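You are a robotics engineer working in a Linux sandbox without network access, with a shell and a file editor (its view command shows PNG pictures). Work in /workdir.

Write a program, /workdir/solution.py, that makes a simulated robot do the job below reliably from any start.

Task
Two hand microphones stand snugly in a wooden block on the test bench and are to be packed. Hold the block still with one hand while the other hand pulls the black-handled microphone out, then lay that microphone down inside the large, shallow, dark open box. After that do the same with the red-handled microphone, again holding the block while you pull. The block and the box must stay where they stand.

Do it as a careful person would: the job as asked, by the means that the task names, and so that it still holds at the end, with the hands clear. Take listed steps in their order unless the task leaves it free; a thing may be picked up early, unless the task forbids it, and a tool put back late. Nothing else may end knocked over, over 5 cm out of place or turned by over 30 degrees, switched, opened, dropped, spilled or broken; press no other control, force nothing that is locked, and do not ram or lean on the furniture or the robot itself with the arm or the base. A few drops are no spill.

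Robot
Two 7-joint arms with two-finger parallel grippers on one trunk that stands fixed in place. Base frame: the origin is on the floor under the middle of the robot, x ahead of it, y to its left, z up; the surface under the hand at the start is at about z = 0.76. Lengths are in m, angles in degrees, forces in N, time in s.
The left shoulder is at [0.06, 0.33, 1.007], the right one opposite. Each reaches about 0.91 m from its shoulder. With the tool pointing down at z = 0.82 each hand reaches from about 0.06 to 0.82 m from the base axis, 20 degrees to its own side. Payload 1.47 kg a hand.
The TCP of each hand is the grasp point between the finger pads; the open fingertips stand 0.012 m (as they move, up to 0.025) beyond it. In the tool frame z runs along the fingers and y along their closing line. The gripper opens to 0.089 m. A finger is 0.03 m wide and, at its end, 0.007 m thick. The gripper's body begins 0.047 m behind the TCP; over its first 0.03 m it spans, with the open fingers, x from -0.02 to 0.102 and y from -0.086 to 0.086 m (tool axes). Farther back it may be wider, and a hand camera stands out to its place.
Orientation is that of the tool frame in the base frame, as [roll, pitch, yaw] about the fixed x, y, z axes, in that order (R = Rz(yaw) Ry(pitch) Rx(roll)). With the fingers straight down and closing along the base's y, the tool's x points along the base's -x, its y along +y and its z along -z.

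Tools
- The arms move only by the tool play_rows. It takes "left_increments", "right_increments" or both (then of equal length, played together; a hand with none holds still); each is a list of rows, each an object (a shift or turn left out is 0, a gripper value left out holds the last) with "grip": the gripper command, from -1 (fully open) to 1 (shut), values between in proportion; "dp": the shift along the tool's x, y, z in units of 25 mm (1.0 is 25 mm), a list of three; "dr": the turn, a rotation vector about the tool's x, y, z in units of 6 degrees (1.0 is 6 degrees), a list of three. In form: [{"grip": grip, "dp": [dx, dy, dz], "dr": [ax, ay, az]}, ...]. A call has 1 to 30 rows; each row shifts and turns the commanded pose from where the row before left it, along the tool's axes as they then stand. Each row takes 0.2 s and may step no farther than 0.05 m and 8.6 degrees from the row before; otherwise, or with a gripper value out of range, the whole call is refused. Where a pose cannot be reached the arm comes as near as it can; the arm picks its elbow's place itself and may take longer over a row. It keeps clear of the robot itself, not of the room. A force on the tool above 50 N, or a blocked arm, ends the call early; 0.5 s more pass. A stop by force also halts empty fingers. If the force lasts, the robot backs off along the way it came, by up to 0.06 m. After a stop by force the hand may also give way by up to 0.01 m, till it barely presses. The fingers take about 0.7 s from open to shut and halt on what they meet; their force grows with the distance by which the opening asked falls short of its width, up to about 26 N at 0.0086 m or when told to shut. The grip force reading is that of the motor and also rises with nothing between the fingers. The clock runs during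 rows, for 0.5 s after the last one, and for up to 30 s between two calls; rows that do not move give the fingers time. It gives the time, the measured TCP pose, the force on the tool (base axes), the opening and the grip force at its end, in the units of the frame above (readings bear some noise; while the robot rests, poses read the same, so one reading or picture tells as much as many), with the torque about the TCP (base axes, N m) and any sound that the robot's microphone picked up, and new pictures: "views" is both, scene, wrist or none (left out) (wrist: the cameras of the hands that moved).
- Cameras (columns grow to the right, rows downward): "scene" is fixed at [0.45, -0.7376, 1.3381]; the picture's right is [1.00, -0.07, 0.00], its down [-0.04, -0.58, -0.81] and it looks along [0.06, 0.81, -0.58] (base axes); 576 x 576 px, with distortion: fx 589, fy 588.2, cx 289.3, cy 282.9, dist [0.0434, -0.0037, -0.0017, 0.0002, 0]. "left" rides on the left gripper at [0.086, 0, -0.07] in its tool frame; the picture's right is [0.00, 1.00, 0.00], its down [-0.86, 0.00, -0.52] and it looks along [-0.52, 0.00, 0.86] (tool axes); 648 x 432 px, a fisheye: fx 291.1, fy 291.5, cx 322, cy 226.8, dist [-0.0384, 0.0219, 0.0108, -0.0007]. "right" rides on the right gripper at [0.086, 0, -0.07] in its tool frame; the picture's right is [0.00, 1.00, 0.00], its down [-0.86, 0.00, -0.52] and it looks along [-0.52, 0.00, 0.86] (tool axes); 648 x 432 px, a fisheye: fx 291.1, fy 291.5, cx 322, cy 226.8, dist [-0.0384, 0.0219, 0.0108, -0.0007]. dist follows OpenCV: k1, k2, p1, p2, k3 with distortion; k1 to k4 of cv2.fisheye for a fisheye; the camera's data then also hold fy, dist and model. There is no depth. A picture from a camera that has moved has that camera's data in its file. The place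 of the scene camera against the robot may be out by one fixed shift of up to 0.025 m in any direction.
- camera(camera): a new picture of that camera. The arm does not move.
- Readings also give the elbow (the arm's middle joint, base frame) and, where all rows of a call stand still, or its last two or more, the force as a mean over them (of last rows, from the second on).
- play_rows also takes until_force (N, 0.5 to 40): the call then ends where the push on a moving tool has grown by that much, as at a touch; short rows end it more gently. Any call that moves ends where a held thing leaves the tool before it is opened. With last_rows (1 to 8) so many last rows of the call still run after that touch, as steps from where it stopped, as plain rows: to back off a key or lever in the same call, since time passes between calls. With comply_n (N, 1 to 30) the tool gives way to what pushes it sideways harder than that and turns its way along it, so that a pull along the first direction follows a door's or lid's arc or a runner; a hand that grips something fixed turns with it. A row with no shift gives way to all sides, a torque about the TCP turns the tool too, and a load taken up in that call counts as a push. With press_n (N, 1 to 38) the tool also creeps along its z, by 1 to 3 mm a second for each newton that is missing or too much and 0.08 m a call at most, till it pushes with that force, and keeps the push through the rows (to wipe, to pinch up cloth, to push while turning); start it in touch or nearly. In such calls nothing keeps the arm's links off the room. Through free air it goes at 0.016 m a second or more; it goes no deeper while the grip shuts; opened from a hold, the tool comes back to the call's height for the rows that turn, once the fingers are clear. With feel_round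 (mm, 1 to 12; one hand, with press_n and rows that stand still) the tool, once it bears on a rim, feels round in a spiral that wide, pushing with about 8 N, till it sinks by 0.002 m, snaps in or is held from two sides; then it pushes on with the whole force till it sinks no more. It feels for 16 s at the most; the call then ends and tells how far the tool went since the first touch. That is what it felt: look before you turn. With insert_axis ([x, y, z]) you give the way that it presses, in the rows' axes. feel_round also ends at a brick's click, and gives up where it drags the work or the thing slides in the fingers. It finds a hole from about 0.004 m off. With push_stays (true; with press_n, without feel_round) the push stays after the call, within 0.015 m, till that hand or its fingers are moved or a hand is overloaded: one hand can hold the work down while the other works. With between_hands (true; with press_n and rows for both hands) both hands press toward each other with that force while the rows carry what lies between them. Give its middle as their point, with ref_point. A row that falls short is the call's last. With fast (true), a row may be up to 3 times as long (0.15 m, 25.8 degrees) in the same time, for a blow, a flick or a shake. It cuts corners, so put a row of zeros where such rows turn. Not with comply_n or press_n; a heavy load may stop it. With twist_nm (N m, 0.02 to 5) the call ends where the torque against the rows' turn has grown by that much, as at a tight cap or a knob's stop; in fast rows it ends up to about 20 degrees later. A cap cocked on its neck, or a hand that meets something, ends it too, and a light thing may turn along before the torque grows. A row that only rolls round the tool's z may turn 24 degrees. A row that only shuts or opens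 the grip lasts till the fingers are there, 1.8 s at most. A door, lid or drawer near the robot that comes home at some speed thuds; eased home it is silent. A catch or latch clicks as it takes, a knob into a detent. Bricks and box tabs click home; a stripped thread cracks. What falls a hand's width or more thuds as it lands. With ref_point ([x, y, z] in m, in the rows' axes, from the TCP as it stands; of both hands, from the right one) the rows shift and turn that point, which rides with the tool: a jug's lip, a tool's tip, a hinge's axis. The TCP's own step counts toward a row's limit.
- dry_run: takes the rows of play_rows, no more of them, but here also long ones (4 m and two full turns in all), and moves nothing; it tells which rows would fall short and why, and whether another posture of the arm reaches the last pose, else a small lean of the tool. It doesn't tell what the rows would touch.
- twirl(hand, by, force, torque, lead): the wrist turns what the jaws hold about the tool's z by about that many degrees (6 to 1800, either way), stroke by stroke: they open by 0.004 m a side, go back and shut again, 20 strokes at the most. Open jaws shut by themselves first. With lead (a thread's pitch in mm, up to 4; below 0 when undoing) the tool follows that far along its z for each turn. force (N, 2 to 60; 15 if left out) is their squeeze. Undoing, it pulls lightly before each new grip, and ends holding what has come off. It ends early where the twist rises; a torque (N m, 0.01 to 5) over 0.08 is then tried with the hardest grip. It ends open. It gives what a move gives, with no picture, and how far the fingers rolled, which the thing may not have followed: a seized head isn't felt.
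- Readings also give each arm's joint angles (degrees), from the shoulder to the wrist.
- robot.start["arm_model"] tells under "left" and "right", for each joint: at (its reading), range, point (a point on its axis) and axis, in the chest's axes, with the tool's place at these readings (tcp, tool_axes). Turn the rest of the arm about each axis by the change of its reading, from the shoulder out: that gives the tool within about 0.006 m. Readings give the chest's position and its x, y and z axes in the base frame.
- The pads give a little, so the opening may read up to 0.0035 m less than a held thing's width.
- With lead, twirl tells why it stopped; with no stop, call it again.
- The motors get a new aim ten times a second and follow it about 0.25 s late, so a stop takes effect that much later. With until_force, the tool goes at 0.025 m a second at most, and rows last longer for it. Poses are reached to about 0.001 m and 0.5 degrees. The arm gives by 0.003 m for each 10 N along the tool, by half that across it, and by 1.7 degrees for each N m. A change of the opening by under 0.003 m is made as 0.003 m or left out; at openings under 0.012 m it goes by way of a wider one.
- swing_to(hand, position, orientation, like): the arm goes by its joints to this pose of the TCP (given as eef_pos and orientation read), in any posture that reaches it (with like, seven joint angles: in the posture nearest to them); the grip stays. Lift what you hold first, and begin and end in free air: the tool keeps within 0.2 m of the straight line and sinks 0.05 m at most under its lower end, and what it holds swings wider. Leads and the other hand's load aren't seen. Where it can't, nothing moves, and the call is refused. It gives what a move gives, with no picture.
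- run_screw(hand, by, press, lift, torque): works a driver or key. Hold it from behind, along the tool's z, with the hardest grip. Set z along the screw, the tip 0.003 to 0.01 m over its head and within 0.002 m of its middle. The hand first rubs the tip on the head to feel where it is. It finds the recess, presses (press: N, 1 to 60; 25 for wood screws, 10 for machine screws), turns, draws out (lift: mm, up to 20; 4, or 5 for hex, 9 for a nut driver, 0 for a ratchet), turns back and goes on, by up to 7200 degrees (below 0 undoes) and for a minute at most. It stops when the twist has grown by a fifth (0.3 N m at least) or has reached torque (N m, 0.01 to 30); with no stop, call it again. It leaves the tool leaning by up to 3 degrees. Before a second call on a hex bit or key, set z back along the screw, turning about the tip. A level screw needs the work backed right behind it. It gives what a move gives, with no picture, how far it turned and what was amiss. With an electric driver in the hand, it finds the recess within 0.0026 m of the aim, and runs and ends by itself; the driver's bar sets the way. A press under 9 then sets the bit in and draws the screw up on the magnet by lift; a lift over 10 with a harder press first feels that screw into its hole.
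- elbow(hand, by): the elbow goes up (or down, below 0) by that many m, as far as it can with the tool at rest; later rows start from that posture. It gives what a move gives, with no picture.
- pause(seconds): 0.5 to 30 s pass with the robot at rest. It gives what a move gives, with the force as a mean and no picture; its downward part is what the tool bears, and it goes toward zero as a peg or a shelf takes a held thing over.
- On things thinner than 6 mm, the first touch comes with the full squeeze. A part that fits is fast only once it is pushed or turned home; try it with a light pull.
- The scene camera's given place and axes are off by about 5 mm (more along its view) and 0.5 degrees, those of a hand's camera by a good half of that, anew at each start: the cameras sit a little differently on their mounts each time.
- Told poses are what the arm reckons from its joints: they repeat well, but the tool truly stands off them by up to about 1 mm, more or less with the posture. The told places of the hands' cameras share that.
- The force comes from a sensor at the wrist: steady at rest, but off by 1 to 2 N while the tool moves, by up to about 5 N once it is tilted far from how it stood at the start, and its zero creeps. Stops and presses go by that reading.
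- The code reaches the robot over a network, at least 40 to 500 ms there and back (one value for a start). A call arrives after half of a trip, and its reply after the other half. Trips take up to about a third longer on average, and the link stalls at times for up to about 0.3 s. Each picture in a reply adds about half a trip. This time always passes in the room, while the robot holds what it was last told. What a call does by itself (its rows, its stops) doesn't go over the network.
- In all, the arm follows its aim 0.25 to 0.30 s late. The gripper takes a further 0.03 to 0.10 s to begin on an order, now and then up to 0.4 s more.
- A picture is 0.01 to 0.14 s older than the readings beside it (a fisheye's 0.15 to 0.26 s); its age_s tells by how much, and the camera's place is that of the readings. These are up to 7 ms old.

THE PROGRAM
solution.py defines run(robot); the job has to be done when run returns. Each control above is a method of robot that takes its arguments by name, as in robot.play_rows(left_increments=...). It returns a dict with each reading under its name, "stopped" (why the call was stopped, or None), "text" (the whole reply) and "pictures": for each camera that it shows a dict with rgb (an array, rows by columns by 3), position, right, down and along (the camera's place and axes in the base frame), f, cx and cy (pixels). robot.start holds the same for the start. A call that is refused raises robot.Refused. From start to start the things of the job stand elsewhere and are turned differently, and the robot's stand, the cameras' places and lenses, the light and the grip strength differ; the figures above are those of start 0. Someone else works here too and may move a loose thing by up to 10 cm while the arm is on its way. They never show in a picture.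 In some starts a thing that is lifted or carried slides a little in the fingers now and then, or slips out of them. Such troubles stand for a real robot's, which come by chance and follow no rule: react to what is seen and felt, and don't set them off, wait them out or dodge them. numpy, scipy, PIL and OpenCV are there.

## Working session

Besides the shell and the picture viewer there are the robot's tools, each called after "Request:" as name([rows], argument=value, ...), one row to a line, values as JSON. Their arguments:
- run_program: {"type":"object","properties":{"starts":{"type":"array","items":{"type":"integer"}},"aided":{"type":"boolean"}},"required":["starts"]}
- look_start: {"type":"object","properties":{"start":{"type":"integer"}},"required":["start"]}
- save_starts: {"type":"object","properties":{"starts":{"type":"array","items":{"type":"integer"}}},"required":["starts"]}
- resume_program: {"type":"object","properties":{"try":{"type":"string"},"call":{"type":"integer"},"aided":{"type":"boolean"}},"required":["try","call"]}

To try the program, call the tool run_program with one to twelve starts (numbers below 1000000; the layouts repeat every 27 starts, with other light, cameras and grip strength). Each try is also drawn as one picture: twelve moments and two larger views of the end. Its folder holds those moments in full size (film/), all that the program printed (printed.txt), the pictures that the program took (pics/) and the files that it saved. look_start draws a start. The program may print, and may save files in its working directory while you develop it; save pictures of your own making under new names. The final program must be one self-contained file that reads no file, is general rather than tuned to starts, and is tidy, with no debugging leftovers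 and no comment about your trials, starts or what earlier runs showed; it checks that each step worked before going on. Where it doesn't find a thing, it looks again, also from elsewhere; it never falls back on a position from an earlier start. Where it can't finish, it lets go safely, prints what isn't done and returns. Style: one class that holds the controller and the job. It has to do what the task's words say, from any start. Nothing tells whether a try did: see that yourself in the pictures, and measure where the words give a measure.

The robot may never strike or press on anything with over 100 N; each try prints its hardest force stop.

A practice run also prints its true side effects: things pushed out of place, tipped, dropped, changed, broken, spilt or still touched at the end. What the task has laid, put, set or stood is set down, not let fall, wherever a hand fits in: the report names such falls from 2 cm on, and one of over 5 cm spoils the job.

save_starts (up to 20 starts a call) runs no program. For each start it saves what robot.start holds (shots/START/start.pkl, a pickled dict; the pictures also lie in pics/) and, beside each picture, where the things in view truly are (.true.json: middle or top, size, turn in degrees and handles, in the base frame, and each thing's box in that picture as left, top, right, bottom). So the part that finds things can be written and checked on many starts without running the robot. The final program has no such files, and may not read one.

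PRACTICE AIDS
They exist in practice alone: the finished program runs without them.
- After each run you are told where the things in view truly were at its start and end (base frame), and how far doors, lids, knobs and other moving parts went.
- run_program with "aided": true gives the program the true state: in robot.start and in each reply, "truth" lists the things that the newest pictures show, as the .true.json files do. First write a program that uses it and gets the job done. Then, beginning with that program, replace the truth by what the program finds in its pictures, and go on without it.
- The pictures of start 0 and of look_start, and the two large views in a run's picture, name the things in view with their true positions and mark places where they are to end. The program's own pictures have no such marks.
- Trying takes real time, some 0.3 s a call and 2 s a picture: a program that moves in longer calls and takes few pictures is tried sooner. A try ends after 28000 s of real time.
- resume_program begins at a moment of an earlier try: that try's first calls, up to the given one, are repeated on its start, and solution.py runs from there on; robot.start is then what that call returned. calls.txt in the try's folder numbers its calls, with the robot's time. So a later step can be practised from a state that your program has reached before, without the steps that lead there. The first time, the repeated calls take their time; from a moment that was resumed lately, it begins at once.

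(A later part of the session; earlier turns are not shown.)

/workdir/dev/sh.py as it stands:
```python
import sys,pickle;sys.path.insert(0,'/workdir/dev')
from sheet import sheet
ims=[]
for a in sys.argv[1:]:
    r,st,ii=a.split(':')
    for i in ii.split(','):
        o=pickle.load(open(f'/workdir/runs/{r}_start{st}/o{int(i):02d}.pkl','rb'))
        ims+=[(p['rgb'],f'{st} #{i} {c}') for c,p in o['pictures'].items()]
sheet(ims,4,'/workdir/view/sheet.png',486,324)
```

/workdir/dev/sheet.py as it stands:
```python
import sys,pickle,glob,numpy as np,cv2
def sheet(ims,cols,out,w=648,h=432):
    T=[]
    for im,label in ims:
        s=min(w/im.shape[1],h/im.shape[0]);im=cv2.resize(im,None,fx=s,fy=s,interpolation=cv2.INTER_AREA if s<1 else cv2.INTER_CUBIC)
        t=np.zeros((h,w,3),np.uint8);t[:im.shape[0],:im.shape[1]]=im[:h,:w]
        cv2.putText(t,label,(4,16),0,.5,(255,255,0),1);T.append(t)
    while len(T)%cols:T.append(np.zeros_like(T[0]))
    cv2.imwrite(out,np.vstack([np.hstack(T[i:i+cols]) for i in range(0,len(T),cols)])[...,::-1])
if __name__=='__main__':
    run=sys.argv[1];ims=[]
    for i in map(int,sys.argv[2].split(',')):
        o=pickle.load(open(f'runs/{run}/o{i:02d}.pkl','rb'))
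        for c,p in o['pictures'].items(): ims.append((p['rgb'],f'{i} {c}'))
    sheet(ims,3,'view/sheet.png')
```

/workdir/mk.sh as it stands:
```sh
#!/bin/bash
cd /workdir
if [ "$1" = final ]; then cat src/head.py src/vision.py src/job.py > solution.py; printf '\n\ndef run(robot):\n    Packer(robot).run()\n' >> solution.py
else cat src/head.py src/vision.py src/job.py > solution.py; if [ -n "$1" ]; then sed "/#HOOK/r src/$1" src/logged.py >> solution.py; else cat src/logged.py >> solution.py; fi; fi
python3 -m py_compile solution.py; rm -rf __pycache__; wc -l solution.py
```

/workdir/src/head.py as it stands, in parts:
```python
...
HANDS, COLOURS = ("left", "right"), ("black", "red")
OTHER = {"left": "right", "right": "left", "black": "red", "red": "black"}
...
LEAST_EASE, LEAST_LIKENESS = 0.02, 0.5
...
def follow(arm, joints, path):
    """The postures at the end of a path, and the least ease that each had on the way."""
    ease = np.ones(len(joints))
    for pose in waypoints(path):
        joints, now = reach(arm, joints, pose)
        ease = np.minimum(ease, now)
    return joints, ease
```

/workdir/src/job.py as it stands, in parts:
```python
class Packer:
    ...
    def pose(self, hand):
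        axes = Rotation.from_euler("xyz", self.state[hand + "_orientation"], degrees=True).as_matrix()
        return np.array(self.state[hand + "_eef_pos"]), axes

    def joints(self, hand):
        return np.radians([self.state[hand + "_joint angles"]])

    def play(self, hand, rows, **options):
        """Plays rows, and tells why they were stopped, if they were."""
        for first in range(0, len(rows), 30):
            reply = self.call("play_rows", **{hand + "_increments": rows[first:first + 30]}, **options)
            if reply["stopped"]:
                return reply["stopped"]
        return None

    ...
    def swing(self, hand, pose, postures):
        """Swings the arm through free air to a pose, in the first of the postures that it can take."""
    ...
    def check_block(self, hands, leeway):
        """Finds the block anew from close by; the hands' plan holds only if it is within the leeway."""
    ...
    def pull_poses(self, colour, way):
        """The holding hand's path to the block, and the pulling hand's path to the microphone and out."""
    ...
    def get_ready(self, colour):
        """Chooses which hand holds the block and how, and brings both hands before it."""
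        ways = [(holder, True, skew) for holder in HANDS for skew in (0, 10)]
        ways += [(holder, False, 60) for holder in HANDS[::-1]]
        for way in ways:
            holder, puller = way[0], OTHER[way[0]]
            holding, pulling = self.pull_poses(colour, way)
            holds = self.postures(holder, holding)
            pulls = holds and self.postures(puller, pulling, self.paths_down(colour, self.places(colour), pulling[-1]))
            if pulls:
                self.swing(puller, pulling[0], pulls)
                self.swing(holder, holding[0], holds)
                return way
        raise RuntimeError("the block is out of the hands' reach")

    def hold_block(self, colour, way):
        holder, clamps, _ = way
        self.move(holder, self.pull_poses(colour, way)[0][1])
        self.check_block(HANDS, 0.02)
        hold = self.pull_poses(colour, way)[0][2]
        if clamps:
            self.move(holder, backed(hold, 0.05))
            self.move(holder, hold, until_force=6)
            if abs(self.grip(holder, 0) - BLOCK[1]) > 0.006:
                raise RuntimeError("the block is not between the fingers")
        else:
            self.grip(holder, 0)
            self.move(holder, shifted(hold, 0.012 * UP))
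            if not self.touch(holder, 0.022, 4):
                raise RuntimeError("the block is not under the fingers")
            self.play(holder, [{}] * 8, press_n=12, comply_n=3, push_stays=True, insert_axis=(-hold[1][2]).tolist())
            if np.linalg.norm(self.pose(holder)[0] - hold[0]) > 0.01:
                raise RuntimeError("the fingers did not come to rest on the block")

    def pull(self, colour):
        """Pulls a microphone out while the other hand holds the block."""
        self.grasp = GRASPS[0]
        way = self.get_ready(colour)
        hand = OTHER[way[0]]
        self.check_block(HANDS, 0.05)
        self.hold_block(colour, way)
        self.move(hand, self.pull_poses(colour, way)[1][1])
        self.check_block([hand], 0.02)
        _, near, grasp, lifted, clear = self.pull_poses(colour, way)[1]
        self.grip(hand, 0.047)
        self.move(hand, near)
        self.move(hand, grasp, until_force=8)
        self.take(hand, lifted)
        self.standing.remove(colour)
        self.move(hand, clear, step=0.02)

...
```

Request:
run_program(starts=[133,159,160,186], aided=true)

```text
start 133: the program ran to its end; ended at 131 s after 72 calls; force stops 0; side effects: none; picture: runs/012_start133/film.png
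truly, at the start (base frame, m): microphone block middle [0.856, 0.106, 0.79], turned -75.0 degrees; black hand microphone middle [0.848, 0.135, 0.857], turned -75.0 degrees; flat gift box top [0.421, -0.254, 0.763], turned -41.0 degrees; red hand microphone middle [0.863, 0.077, 0.857], turned -75.0 degrees; flat gift box middle [0.421, -0.254, 0.778], turned -41.0 degrees; sponge middle [0.583, -0.428, 0.776]; blue AA cell middle [0.723, -0.239, 0.767], turned -100.0 degrees; clear adapter pack middle [0.665, -0.346, 0.768], turned -144.0 degrees
truly, at the end (base frame, m): microphone block middle [0.856, 0.107, 0.79], turned -75.0 degrees; black hand microphone middle [0.451, -0.219, 0.783], turned 72.0 degrees; flat gift box top [0.421, -0.254, 0.763], turned -41.0 degrees; red hand microphone middle [0.397, -0.28, 0.783], turned 73.0 degrees; flat gift box middle [0.421, -0.254, 0.778], turned -41.0 degrees; sponge middle [0.583, -0.428, 0.776]; clear adapter pack middle [0.665, -0.346, 0.768], turned -144.0 degrees; blue AA cell middle [0.723, -0.239, 0.767], turned -100.0 degrees; spare XLR plug middle [0.73, -0.602, 0.773], turned 39.0 degrees; orange AA cell middle [0.75, -0.304, 0.767], turned -140.0 degrees
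truly, parts that move: copy button slides from 0 (shut) to 2 (open) mm: -0 at the start, -0 to -0 on the way, -0 at the end; erase button slides from 0 (shut) to 2 (open) mm: -0 at the start, -0 to -0 on the way, -0 at the end; stop button slides from 0 (shut) to 2 (open) mm: -0 at the start, -0 to -0 on the way, -0 at the end; backup drive power switch turns from -12 (shut) to 12 (open) degrees: -12 at the start, -12 to -12 on the way, -12 at the end; record button slides from 0 (shut) to 2 (open) mm: -0 at the start, -0 to -0 on the way, -0 at the end; recorder power switch turns from -12 (shut) to 12 (open) degrees: -12 at the start, -12 to -12 on the way, -12 at the end; cell tester cradle spring contact slides from 0 (shut) to 5 (open) mm: -0 at the start, -0 to -0 on the way, -0 at the end; cell test button slides from 0 (shut) to 2 (open) mm: -0 at the start, -0 to -0 on the way, -0 at the end
Both microphones lie in the box.

start 159: the program ran to its end; ended at 126 s after 67 calls; force stops 0; side effects: none; picture: runs/012_start159/film.png
truly, at the start (base frame, m): microphone block middle [0.856, 0.106, 0.79], turned -75.0 degrees; black hand microphone middle [0.848, 0.135, 0.857], turned -75.0 degrees; flat gift box top [0.538, -0.16, 0.763], turned -145.0 degrees; red hand microphone middle [0.863, 0.077, 0.857], turned -75.0 degrees; flat gift box middle [0.538, -0.16, 0.778], turned -145.0 degrees; blue AA cell middle [0.723, -0.239, 0.767], turned -100.0 degrees; clear adapter pack middle [0.665, -0.346, 0.768], turned -144.0 degrees; sponge middle [0.583, -0.428, 0.776]; green AA cell middle [0.781, -0.194, 0.767], turned -121.0 degrees; orange AA cell middle [0.75, -0.304, 0.767], turned -140.0 degrees; white AA cell middle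 [0.785, -0.254, 0.767], turned -157.0 degrees
truly, at the end (base frame, m): microphone block middle [0.853, 0.102, 0.79], turned -73.0 degrees; black hand microphone middle [0.555, -0.2, 0.783], turned -56.0 degrees; flat gift box top [0.538, -0.16, 0.763], turned -145.0 degrees; red hand microphone middle [0.513, -0.131, 0.784], turned -50.0 degrees; flat gift box middle [0.538, -0.16, 0.778], turned -145.0 degrees; sponge middle [0.583, -0.428, 0.776]; blue AA cell middle [0.723, -0.239, 0.767], turned -100.0 degrees; green AA cell middle [0.781, -0.194, 0.767], turned -121.0 degrees; clear adapter pack middle [0.665, -0.346, 0.768], turned -144.0 degrees; orange AA cell middle [0.75, -0.304, 0.767], turned -140.0 degrees; white AA cell middle [0.785, -0.254, 0.767], turned -157.0 degrees; cell test button middle [0.853, -0.165, 0.785], slid to -0.0 (shut 0.0, open 0.002); spare XLR plug middle [0.73, -0.602, 0.773], turned 39.0 degrees
truly, parts that move: copy button slides from 0 (shut) to 2 (open) mm: -0 at the start, -0 to -0 on the way, -0 at the end; backup drive power switch turns from -12 (shut) to 12 (open) degrees: -12 at the start, -12 to -12 on the way, -12 at the end; erase button slides from 0 (shut) to 2 (open) mm: -0 at the start, -0 to -0 on the way, -0 at the end; cell test button slides from 0 (shut) to 2 (open) mm: -0 at the start, -0 to -0 on the way, -0 at the end; stop button slides from 0 (shut) to 2 (open) mm: -0 at the start, -0 to -0 on the way, -0 at the end; record button slides from 0 (shut) to 2 (open) mm: -0 at the start, -0 to -0 on the way, -0 at the end; recorder power switch turns from -12 (shut) to 12 (open) degrees: -12 at the start, -12 to -12 on the way, -12 at the end; level meter power button slides from 0 (shut) to 2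 (open) mm: -0 at the start, -0 to -0 on the way, -0 at the end
Both microphones lie in the box.

start 160: the program ran to its end; ended at 140 s after 72 calls; force stops 0; side effects: none; picture: runs/012_start160/film.png
truly, at the start (base frame, m): microphone block middle [0.856, 0.106, 0.79], turned -75.0 degrees; black hand microphone middle [0.848, 0.135, 0.857], turned -75.0 degrees; flat gift box top [0.421, -0.254, 0.763], turned -41.0 degrees; red hand microphone middle [0.863, 0.077, 0.857], turned -75.0 degrees; flat gift box middle [0.421, -0.254, 0.778], turned -41.0 degrees; clear adapter pack middle [0.665, -0.346, 0.768], turned -144.0 degrees; sponge middle [0.583, -0.428, 0.776]; blue AA cell middle [0.723, -0.239, 0.767], turned -100.0 degrees; orange AA cell middle [0.75, -0.304, 0.767], turned -140.0 degrees; white AA cell middle [0.785, -0.254, 0.767], turned -157.0 degrees; green AA cell middle [0.781, -0.194, 0.767], turned -121.0 degrees; cell test button middle [0.853, -0.165, 0.785], slid to -0.0 (shut 0.0, open 0.002); stubby screwdriver middle [0.799, -0.431, 0.776], turned -125.0 degrees; insulating tape middle [0.849, -0.325, 0.769], turned -135.0 degrees; cell tester cradle spring contact middle [0.868, -0.132, 0.79], slid to -0.0 (shut 0.0, open 0.005); cell tester middle [0.877, -0.162, 0.776], turned -125.0 degrees
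truly, at the end (base frame, m): microphone block middle [0.856, 0.107, 0.79], turned -75.0 degrees; black hand microphone middle [0.438, -0.232, 0.784], turned 51.0 degrees; flat gift box top [0.421, -0.254, 0.763], turned -41.0 degrees; red hand microphone middle [0.385, -0.297, 0.784], turned 55.0 degrees; flat gift box middle [0.421, -0.254, 0.778], turned -41.0 degrees; sponge middle [0.583, -0.428, 0.776]; clear adapter pack middle [0.665, -0.346, 0.768], turned -144.0 degrees; blue AA cell middle [0.723, -0.239, 0.767], turned -100.0 degrees; spare XLR plug middle [0.73, -0.602, 0.773], turned 39.0 degrees
truly, parts that move: cell test button slides from 0 (shut) to 2 (open) mm: -0 at the start, -0 to -0 on the way, -0 at the end; cell tester cradle spring contact slides from 0 (shut) to 5 (open) mm: -0 at the start, -0 to -0 on the way, -0 at the end; copy button slides from 0 (shut) to 2 (open) mm: -0 at the start, -0 to -0 on the way, -0 at the end; backup drive power switch turns from -12 (shut) to 12 (open) degrees: -12 at the start, -12 to -12 on the way, -12 at the end; erase button slides from 0 (shut) to 2 (open) mm: -0 at the start, -0 to -0 on the way, -0 at the end; stop button slides from 0 (shut) to 2 (open) mm: -0 at the start, -0 to -0 on the way, -0 at the end; record button slides from 0 (shut) to 2 (open) mm: -0 at the start, -0 to -0 on the way, -0 at the end; recorder power switch turns from -12 (shut) to 12 (open) degrees: -12 at the start, -12 to -12 on the way, -12 at the end
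Both microphones lie in the box.

start 186: the program ran to its end; ended at 140 s after 70 calls; force stops 0; side effects: none; picture: runs/012_start186/film.png
truly, at the start (base frame, m): microphone block middle [0.856, 0.106, 0.79], turned -75.0 degrees; black hand microphone middle [0.848, 0.135, 0.857], turned -75.0 degrees; flat gift box top [0.538, -0.16, 0.763], turned -145.0 degrees; red hand microphone middle [0.863, 0.077, 0.857], turned -75.0 degrees; flat gift box middle [0.538, -0.16, 0.778], turned -145.0 degrees
truly, at the end (base frame, m): microphone block middle [0.856, 0.107, 0.79], turned -75.0 degrees; black hand microphone middle [0.556, -0.196, 0.783], turned 149.0 degrees; flat gift box top [0.538, -0.16, 0.763], turned -145.0 degrees; red hand microphone middle [0.522, -0.126, 0.783], turned -31.0 degrees; flat gift box middle [0.538, -0.16, 0.778], turned -145.0 degrees; sponge middle [0.583, -0.428, 0.776]; blue AA cell middle [0.723, -0.239, 0.767], turned -100.0 degrees; green AA cell middle [0.781, -0.194, 0.767], turned -121.0 degrees; clear adapter pack middle [0.665, -0.346, 0.768], turned -144.0 degrees; white AA cell middle [0.785, -0.254, 0.767], turned -157.0 degrees; orange AA cell middle [0.75, -0.304, 0.767], turned -140.0 degrees; cell test button middle [0.853, -0.165, 0.785], slid to -0.0 (shut 0.0, open 0.002); spare XLR plug middle [0.73, -0.602, 0.773], turned 39.0 degrees
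truly, parts that move: copy button slides from 0 (shut) to 2 (open) mm: -0 at the start, -0 to -0 on the way, -0 at the end; erase button slides from 0 (shut) to 2 (open) mm: -0 at the start, -0 to -0 on the way, -0 at the end; stop button slides from 0 (shut) to 2 (open) mm: -0 at the start, -0 to -0 on the way, -0 at the end; record button slides from 0 (shut) to 2 (open) mm: -0 at the start, -0 to -0 on the way, -0 at the end; backup drive power switch turns from -12 (shut) to 12 (open) degrees: -12 at the start, -12 to -12 on the way, -12 at the end; recorder power switch turns from -12 (shut) to 12 (open) degrees: -12 at the start, -12 to -12 on the way, -12 at the end; cell tester cradle spring contact slides from 0 (shut) to 5 (open) mm: -0 at the start, -0 to -0 on the way, -0 at the end; cell test button slides from 0 (shut) to 2 (open) mm: -0 at the start, -0 to -0 on the way, -0 at the end
Both microphones lie in the box.
```

```bash
cd /workdir && grep -vE "^    #" runs/012_start159/log.txt | sed -E 's/ q=\[.*\]//; s/play_rows //' | cut -c1-170 | head -100; python3 dev/sh.py 012:159:1,2,3,4,5,10,11,12,13,14 012:133:13,14
```

```text
  SEE find_box  3 [ 0.5397 -0.1638  0.6004] like 1.00 err 4.2 mm -0.6 deg cpu 0.9 
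  SEE find_block ('black', 'red') 1 [0.8399 0.1076 5.0271] like 0.67 err 16.2 mm 3.0 deg cpu 0.3 [0.79]
t=7.3 swing_to pull/get_ready/swing right p=[0.6995, 0.0939, 1.0402] F=[0.2, 0.0, -0.1] w=0.0888 
t=10.7 swing_to pull/get_ready/swing left p=[0.7883, 0.2676, 1.04] F=[0.3, 1.1, -0.4] w=0.0888 
  picture 1 pull/check_block/look left
  picture 2 pull/check_block/look right
  SEE find_block ['black', 'red'] 2 [0.8538 0.1062 5.0161] like 0.90 err 2.2 mm 2.4 deg cpu 0.7 [0.89]
t=14.7 pull/hold_block/move left p=[0.8201, 0.2114, 0.8464] F=[0.7, 0.9, -0.3] w=0.0888 
  picture 3 pull/hold_block/check_block/look left
  picture 4 pull/hold_block/check_block/look right
  SEE find_block ['black', 'red'] 2 [0.8546 0.1072 5.0091] like 0.92 err 1.9 mm 2.0 deg cpu 0.7 [0.88]
t=17.2 pull/hold_block/move left p=[0.8248, 0.2053, 0.8224] F=[0.6, 1.2, -0.4] w=0.0888 
t=20.1 pull/hold_block/move left p=[0.8356, 0.1591, 0.8037] F=[0.6, 1.2, -0.5] w=0.0888 
t=22.2 pull/hold_block/grip left p=[0.8364, 0.1602, 0.8049] F=[0.6, 3.7, 0.9] w=0.0699 
t=24.6 pull/move right p=[0.775, 0.114, 0.9005] F=[0.1, 0.1, -0.1] w=0.0888 
  picture 5 pull/check_block/look right
  SEE find_block ['black', 'red'] 1 [0.8551 0.1029 5.0097] like 0.91 err 2.1 mm 0.0 deg cpu 0.4 [0.99]
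t=26.7 pull/grip right p=[0.7748, 0.114, 0.9004] F=[0.3, 0.2, -0.2] w=0.0474 
t=27.6 pull/move right p=[0.7746, 0.1105, 0.9008] F=[0.1, 0.2, -0.2] w=0.0474 
t=31.1 pull/move right p=[0.8314, 0.1259, 0.8731] F=[0.0, 0.0, -0.2] w=0.0474 
t=32.8 pull/take/grip right p=[0.8313, 0.1261, 0.8731] F=[-0.6, -0.5, 0.2] w=0.0344 
   inhand black [-0.0084 -0.0005  0.02   -0.0005]
t=35.4 pull/take/move right p=[0.8362, 0.1281, 0.9407] F=[0.1, 0.2, -3.1] w=0.0344 
t=37.3 pull/move right p=[0.7588, 0.1059, 0.9414] F=[0.3, 0.5, -2.8] w=0.0344 
t=42.2 lay/move right p=[0.5719, -0.1894, 0.8957] F=[-0.1, 0.2, -2.9] w=0.0344 
  picture 6 lay/check_box/look left
  picture 7 lay/check_box/look right
  picture 8 lay/check_box/look scene
  SEE find_box  3 [ 0.5337 -0.1651  0.599 ] like 0.80 err 6.7 mm -0.7 deg cpu 0.6 
t=45.9 lay/lower/move right p=[0.5674, -0.1915, 0.8397] F=[-0.2, 0.2, -3.0] w=0.0344 
t=49.8 lay/lower/touch right p=[0.567, -0.1915, 0.799] F=[-0.1, -0.1, -2.1] w=0.0344 stopped in row 16 (right hand): the force on the tool changed by as much as was asked
t=50.9 lay/grip right p=[0.5671, -0.1915, 0.7991] F=[0.2, 0.1, 0.2] w=0.0514 
t=52.7 lay/move right p=[0.5672, -0.1911, 0.8992] F=[0.1, -0.2, -0.2] w=0.0514 
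t=54.1 lay/grip right p=[0.5672, -0.1911, 0.8988] F=[0.0, 0.1, -0.4] w=0.0884 
  picture 9 lay/look right
  SEE find_lying black 1 [ 0.5555 -0.1998  0.7827  0.8323  0.5487  0.0785] like 0.94 err 0.6 mm along 0 across -0 up -0 tilt 86/85 cpu 0.2 
t=56.4 lay/rise right p=[0.567, -0.1908, 1.02] F=[0.0, 0.1, -0.4] w=0.0884 
t=57.5 withdraw/grip left p=[0.8358, 0.1583, 0.8051] F=[0.8, 1.3, -0.7] w=0.0884 
t=59.1 withdraw left p=[0.8143, 0.2297, 0.8316] F=[0.9, 0.9, -0.7] w=0.0884 
t=61.5 withdraw/rise left p=[0.8139, 0.2303, 1.02] F=[1.0, 1.3, -0.6] w=0.0884 
t=64.7 swing_to pull/get_ready/swing left p=[0.7628, 0.1683, 1.04] F=[0.4, 0.9, -0.4] w=0.0884 
t=68.4 swing_to pull/get_ready/swing right p=[0.7418, -0.0269, 1.0397] F=[0.1, 0.5, 0.3] w=0.0884 
  picture 10 pull/check_block/look left
  picture 11 pull/check_block/look right
  SEE find_block ['red'] 2 [0.8522 0.1014 4.9963] like 0.87 err 1.0 mm -0.7 deg cpu 0.6 
t=71.7 pull/hold_block/move right p=[0.7664, -0.0058, 0.8858] F=[0.0, 0.1, 0.0] w=0.0884 
  picture 12 pull/hold_block/check_block/look left
  picture 13 pull/hold_block/check_block/look right
  SEE find_block ['red'] 2 [0.8522 0.0993 4.9908] like 0.95 err 2.9 mm -1.1 deg cpu 0.5 
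t=74.5 pull/hold_block/grip right p=[0.7664, -0.0059, 0.8859] F=[0.1, 0.2, -0.1] w=0.0 
t=76.0 pull/hold_block/move right p=[0.8268, 0.0367, 0.8479] F=[0.0, 0.2, 0.0] w=0.0 
t=78.1 pull/hold_block/touch right p=[0.8267, 0.0368, 0.8379] F=[0.1, 0.1, 0.8] w=0.0 stopped in row 6 (right hand): the force on the tool changed by as much as was asked
t=80.5 pull/hold_block right p=[0.8266, 0.0367, 0.8376] F=[-1.5, -1.0, 12.4] w=0.0 
t=82.7 pull/move left p=[0.8069, 0.1217, 0.9008] F=[0.4, 0.9, -0.5] w=0.0884 
  picture 14 pull/check_block/look left
  SEE find_block ['red'] 1 [0.8506 0.1008 4.9852] like 0.92 err 2.7 mm -1.4 deg cpu 0.2 
t=84.7 pull/grip left p=[0.8069, 0.1221, 0.9009] F=[0.5, 0.9, -0.4] w=0.0466 
t=85.6 pull/move left p=[0.8054, 0.1238, 0.9012] F=[0.6, 0.7, -0.5] w=0.0466 
t=89.2 pull/move left p=[0.8511, 0.0799, 0.8707] F=[0.5, 0.8, -0.3] w=0.0466 
t=91.0 pull/take/grip left p=[0.8511, 0.0797, 0.871] F=[0.1, 1.6, -0.3] w=0.0344 
   inhand red h [-0.0072 -0.0008  0.0178  0.0009]
t=93.5 pull/take/move left p=[0.851, 0.0801, 0.941] F=[0.7, 0.9, -3.3] w=0.0344 
t=95.1 pull/move left p=[0.7928, 0.1348, 0.9409] F=[0.5, 0.8, -3.5] w=0.0344 
t=96.4 lay/park/station/withdraw right p=[0.8261, 0.0367, 0.8468] F=[0.4, 0.0, -0.1] w=0.0 
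t=98.0 lay/park/station/withdraw right p=[0.7656, -0.0066, 0.8767] F=[0.1, 0.2, -0.3] w=0.0 
t=100.0 lay/park/station/withdraw/rise right p=[0.7654, -0.0067, 1.0207] F=[0.4, 0.1, 0.0] w=0.0 
t=101.5 lay/park/station/withdraw/grip right p=[0.7662, -0.0071, 1.0198] F=[0.3, 0.2, 0.0] w=0.0888 
t=104.8 swing_to lay/park/station/swing right p=[0.4196, -0.5003, 1.0803] F=[0.3, 0.3, -0.2] w=0.0888 
t=110.6 lay/move left p=[0.5218, -0.1245, 0.8957] F=[0.1, 0.0, -3.0] w=0.0344 
  picture 15 lay/check_box/look left
  picture 16 lay/check_box/look right
  picture 17 lay/check_box/look scene
  SEE find_box  3 [ 0.5354 -0.1637  0.5981] like 0.90 err 4.5 mm -0.7 deg cpu 0.7 
t=114.2 lay/lower/move left p=[0.5238, -0.1228, 0.8394] F=[0.7, 0.4, -3.1] w=0.0344 
t=118.4 lay/lower/touch left p=[0.5235, -0.1232, 0.7971] F=[0.3, -0.3, -2.5] w=0.0344 stopped in row 17 (left hand): the force on the tool changed by as much as was asked
t=119.8 lay/grip left p=[0.5234, -0.1233, 0.7971] F=[0.1, -0.1, -0.2] w=0.0514 
t=121.5 lay/move left p=[0.5238, -0.1228, 0.8976] F=[-0.1, -0.1, -0.3] w=0.0514 
t=122.9 lay/grip left p=[0.5238, -0.1229, 0.8977] F=[0.1, 0.0, -0.3] w=0.0884 
  picture 18 lay/look left
  SEE find_lying red 1 [ 0.5136 -0.1311  0.7827  0.8362  0.5428  0.0785] like 1.00 err 1.5 mm along 0 across -0 up -1 tilt 86/87 cpu 0.2 
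  SEE find_lying black 1 [ 0.5533 -0.2049  0.7827  0.8563  0.5104  0.0785] like 0.88 err 5.2 mm along -4 across -3 up -0 tilt 86/85 cpu 0.2 
t=125.5 lay/rise left p=[0.4879, -0.088, 1.0198] F=[0.0, -0.3, -0.2] w=0.0884 
DONE Both microphones lie in the box.
```

View /workdir/view/sheet.png

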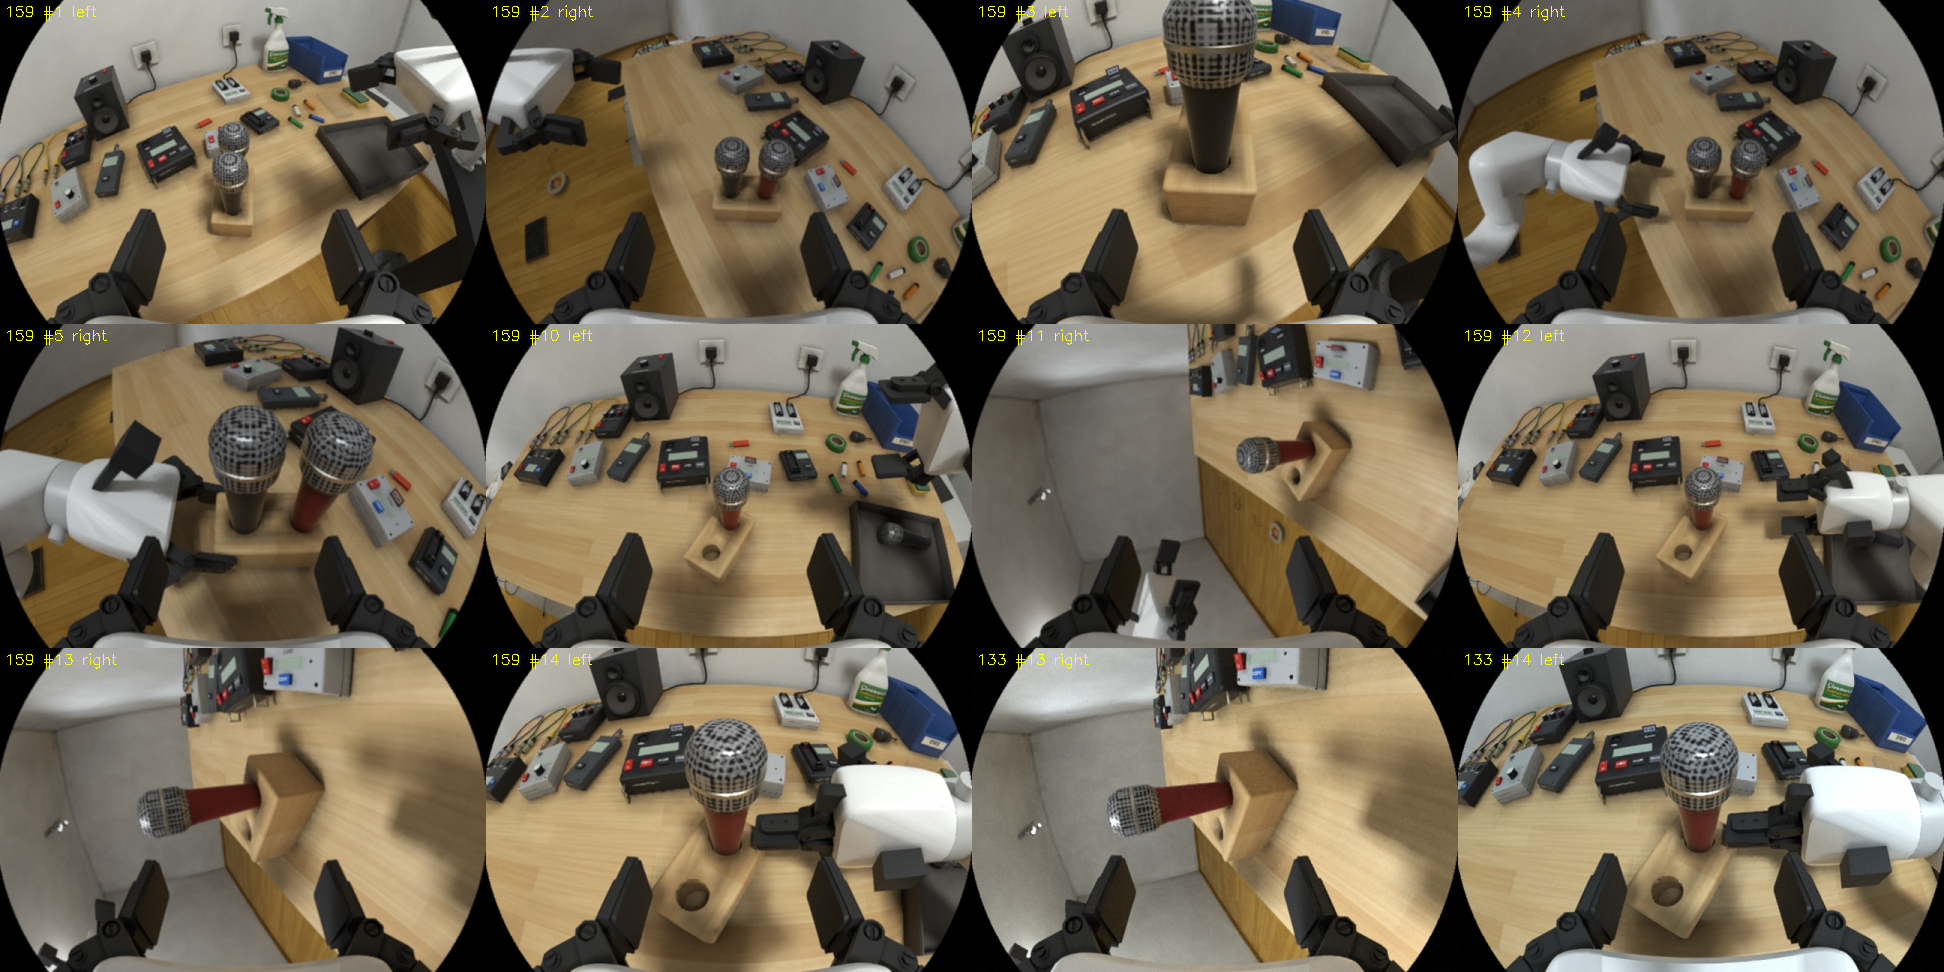

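```bash
cd /workdir && python3 - <<'EOF'
p='src/job.py';s=open(p).read()
def sub(a,b):
    global s
    assert s.count(a)==1,(s.count(a),a)
    s=s.replace(a,b)
sub('''                self.swing(puller, pulling[0], pulls)
                self.swing(holder, holding[0], holds)
                return way
''','''                swings = [(puller, pulling[0], pulls), (holder, holding[0], holds)]
                room = [np.linalg.norm(pose[0] - self.pose(OTHER[hand])[0]) for hand, pose, _ in swings]
                for i in np.argsort(room)[::-1]:
                    self.swing(*swings[i])
                return way
''')
sub('''    def hold_block(self''','''    def within_reach(self, colour, way):
        """Whether both arms can follow their paths in the postures that they have now."""
        return all(follow(self.arms[hand], self.joints(hand), [self.pose(hand), *path[1:]])[1][0] > LEAST_EASE
                   for hand, path in zip((way[0], OTHER[way[0]]), self.pull_poses(colour, way)))

    def hold_block(self''')
sub('''        hand = OTHER[way[0]]
        self.check_block(HANDS, 0.05)
        self.hold_block(colour, way)
''','''        self.check_block(HANDS, 0.05)
        if not self.within_reach(colour, way):
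            way = self.get_ready(colour)
        self.hold_block(colour, way)
        hand = OTHER[way[0]]
''')
open(p,'w').write(s)
EOF
./mk.sh hook_drop.py; cat src/hook_drop.py
```

```text
1097 solution.py
    dropped = False
    def lay(s, colour):
        rng = np.random.default_rng(int(1e4 * abs(s.robot.start['left_eef_pos'][2]) + 1e5 * abs(s.robot.start['right_eef_pos'][0])))
        which, frac = COLOURS[rng.integers(2)], min(1, rng.uniform(0.0, 1.5))
        if colour == which and not s.dropped:
            s.dropped = True; h = s.carrier
            if h == 'left': s.park('right')
            rows = s.rows(h, [s.best_path_down(h, colour, s.places(colour))[0]], 0.02)
            s.play(h, rows[:max(1, int(frac * len(rows)))]); log('!!DROP', colour, frac, s.pose(h)[0])
            s.grip(h, 0.075); s.call('pause', seconds=1); s.grip(h, 0)
            raise RuntimeError('dropped on purpose')
        Packer.lay(s, colour)
```

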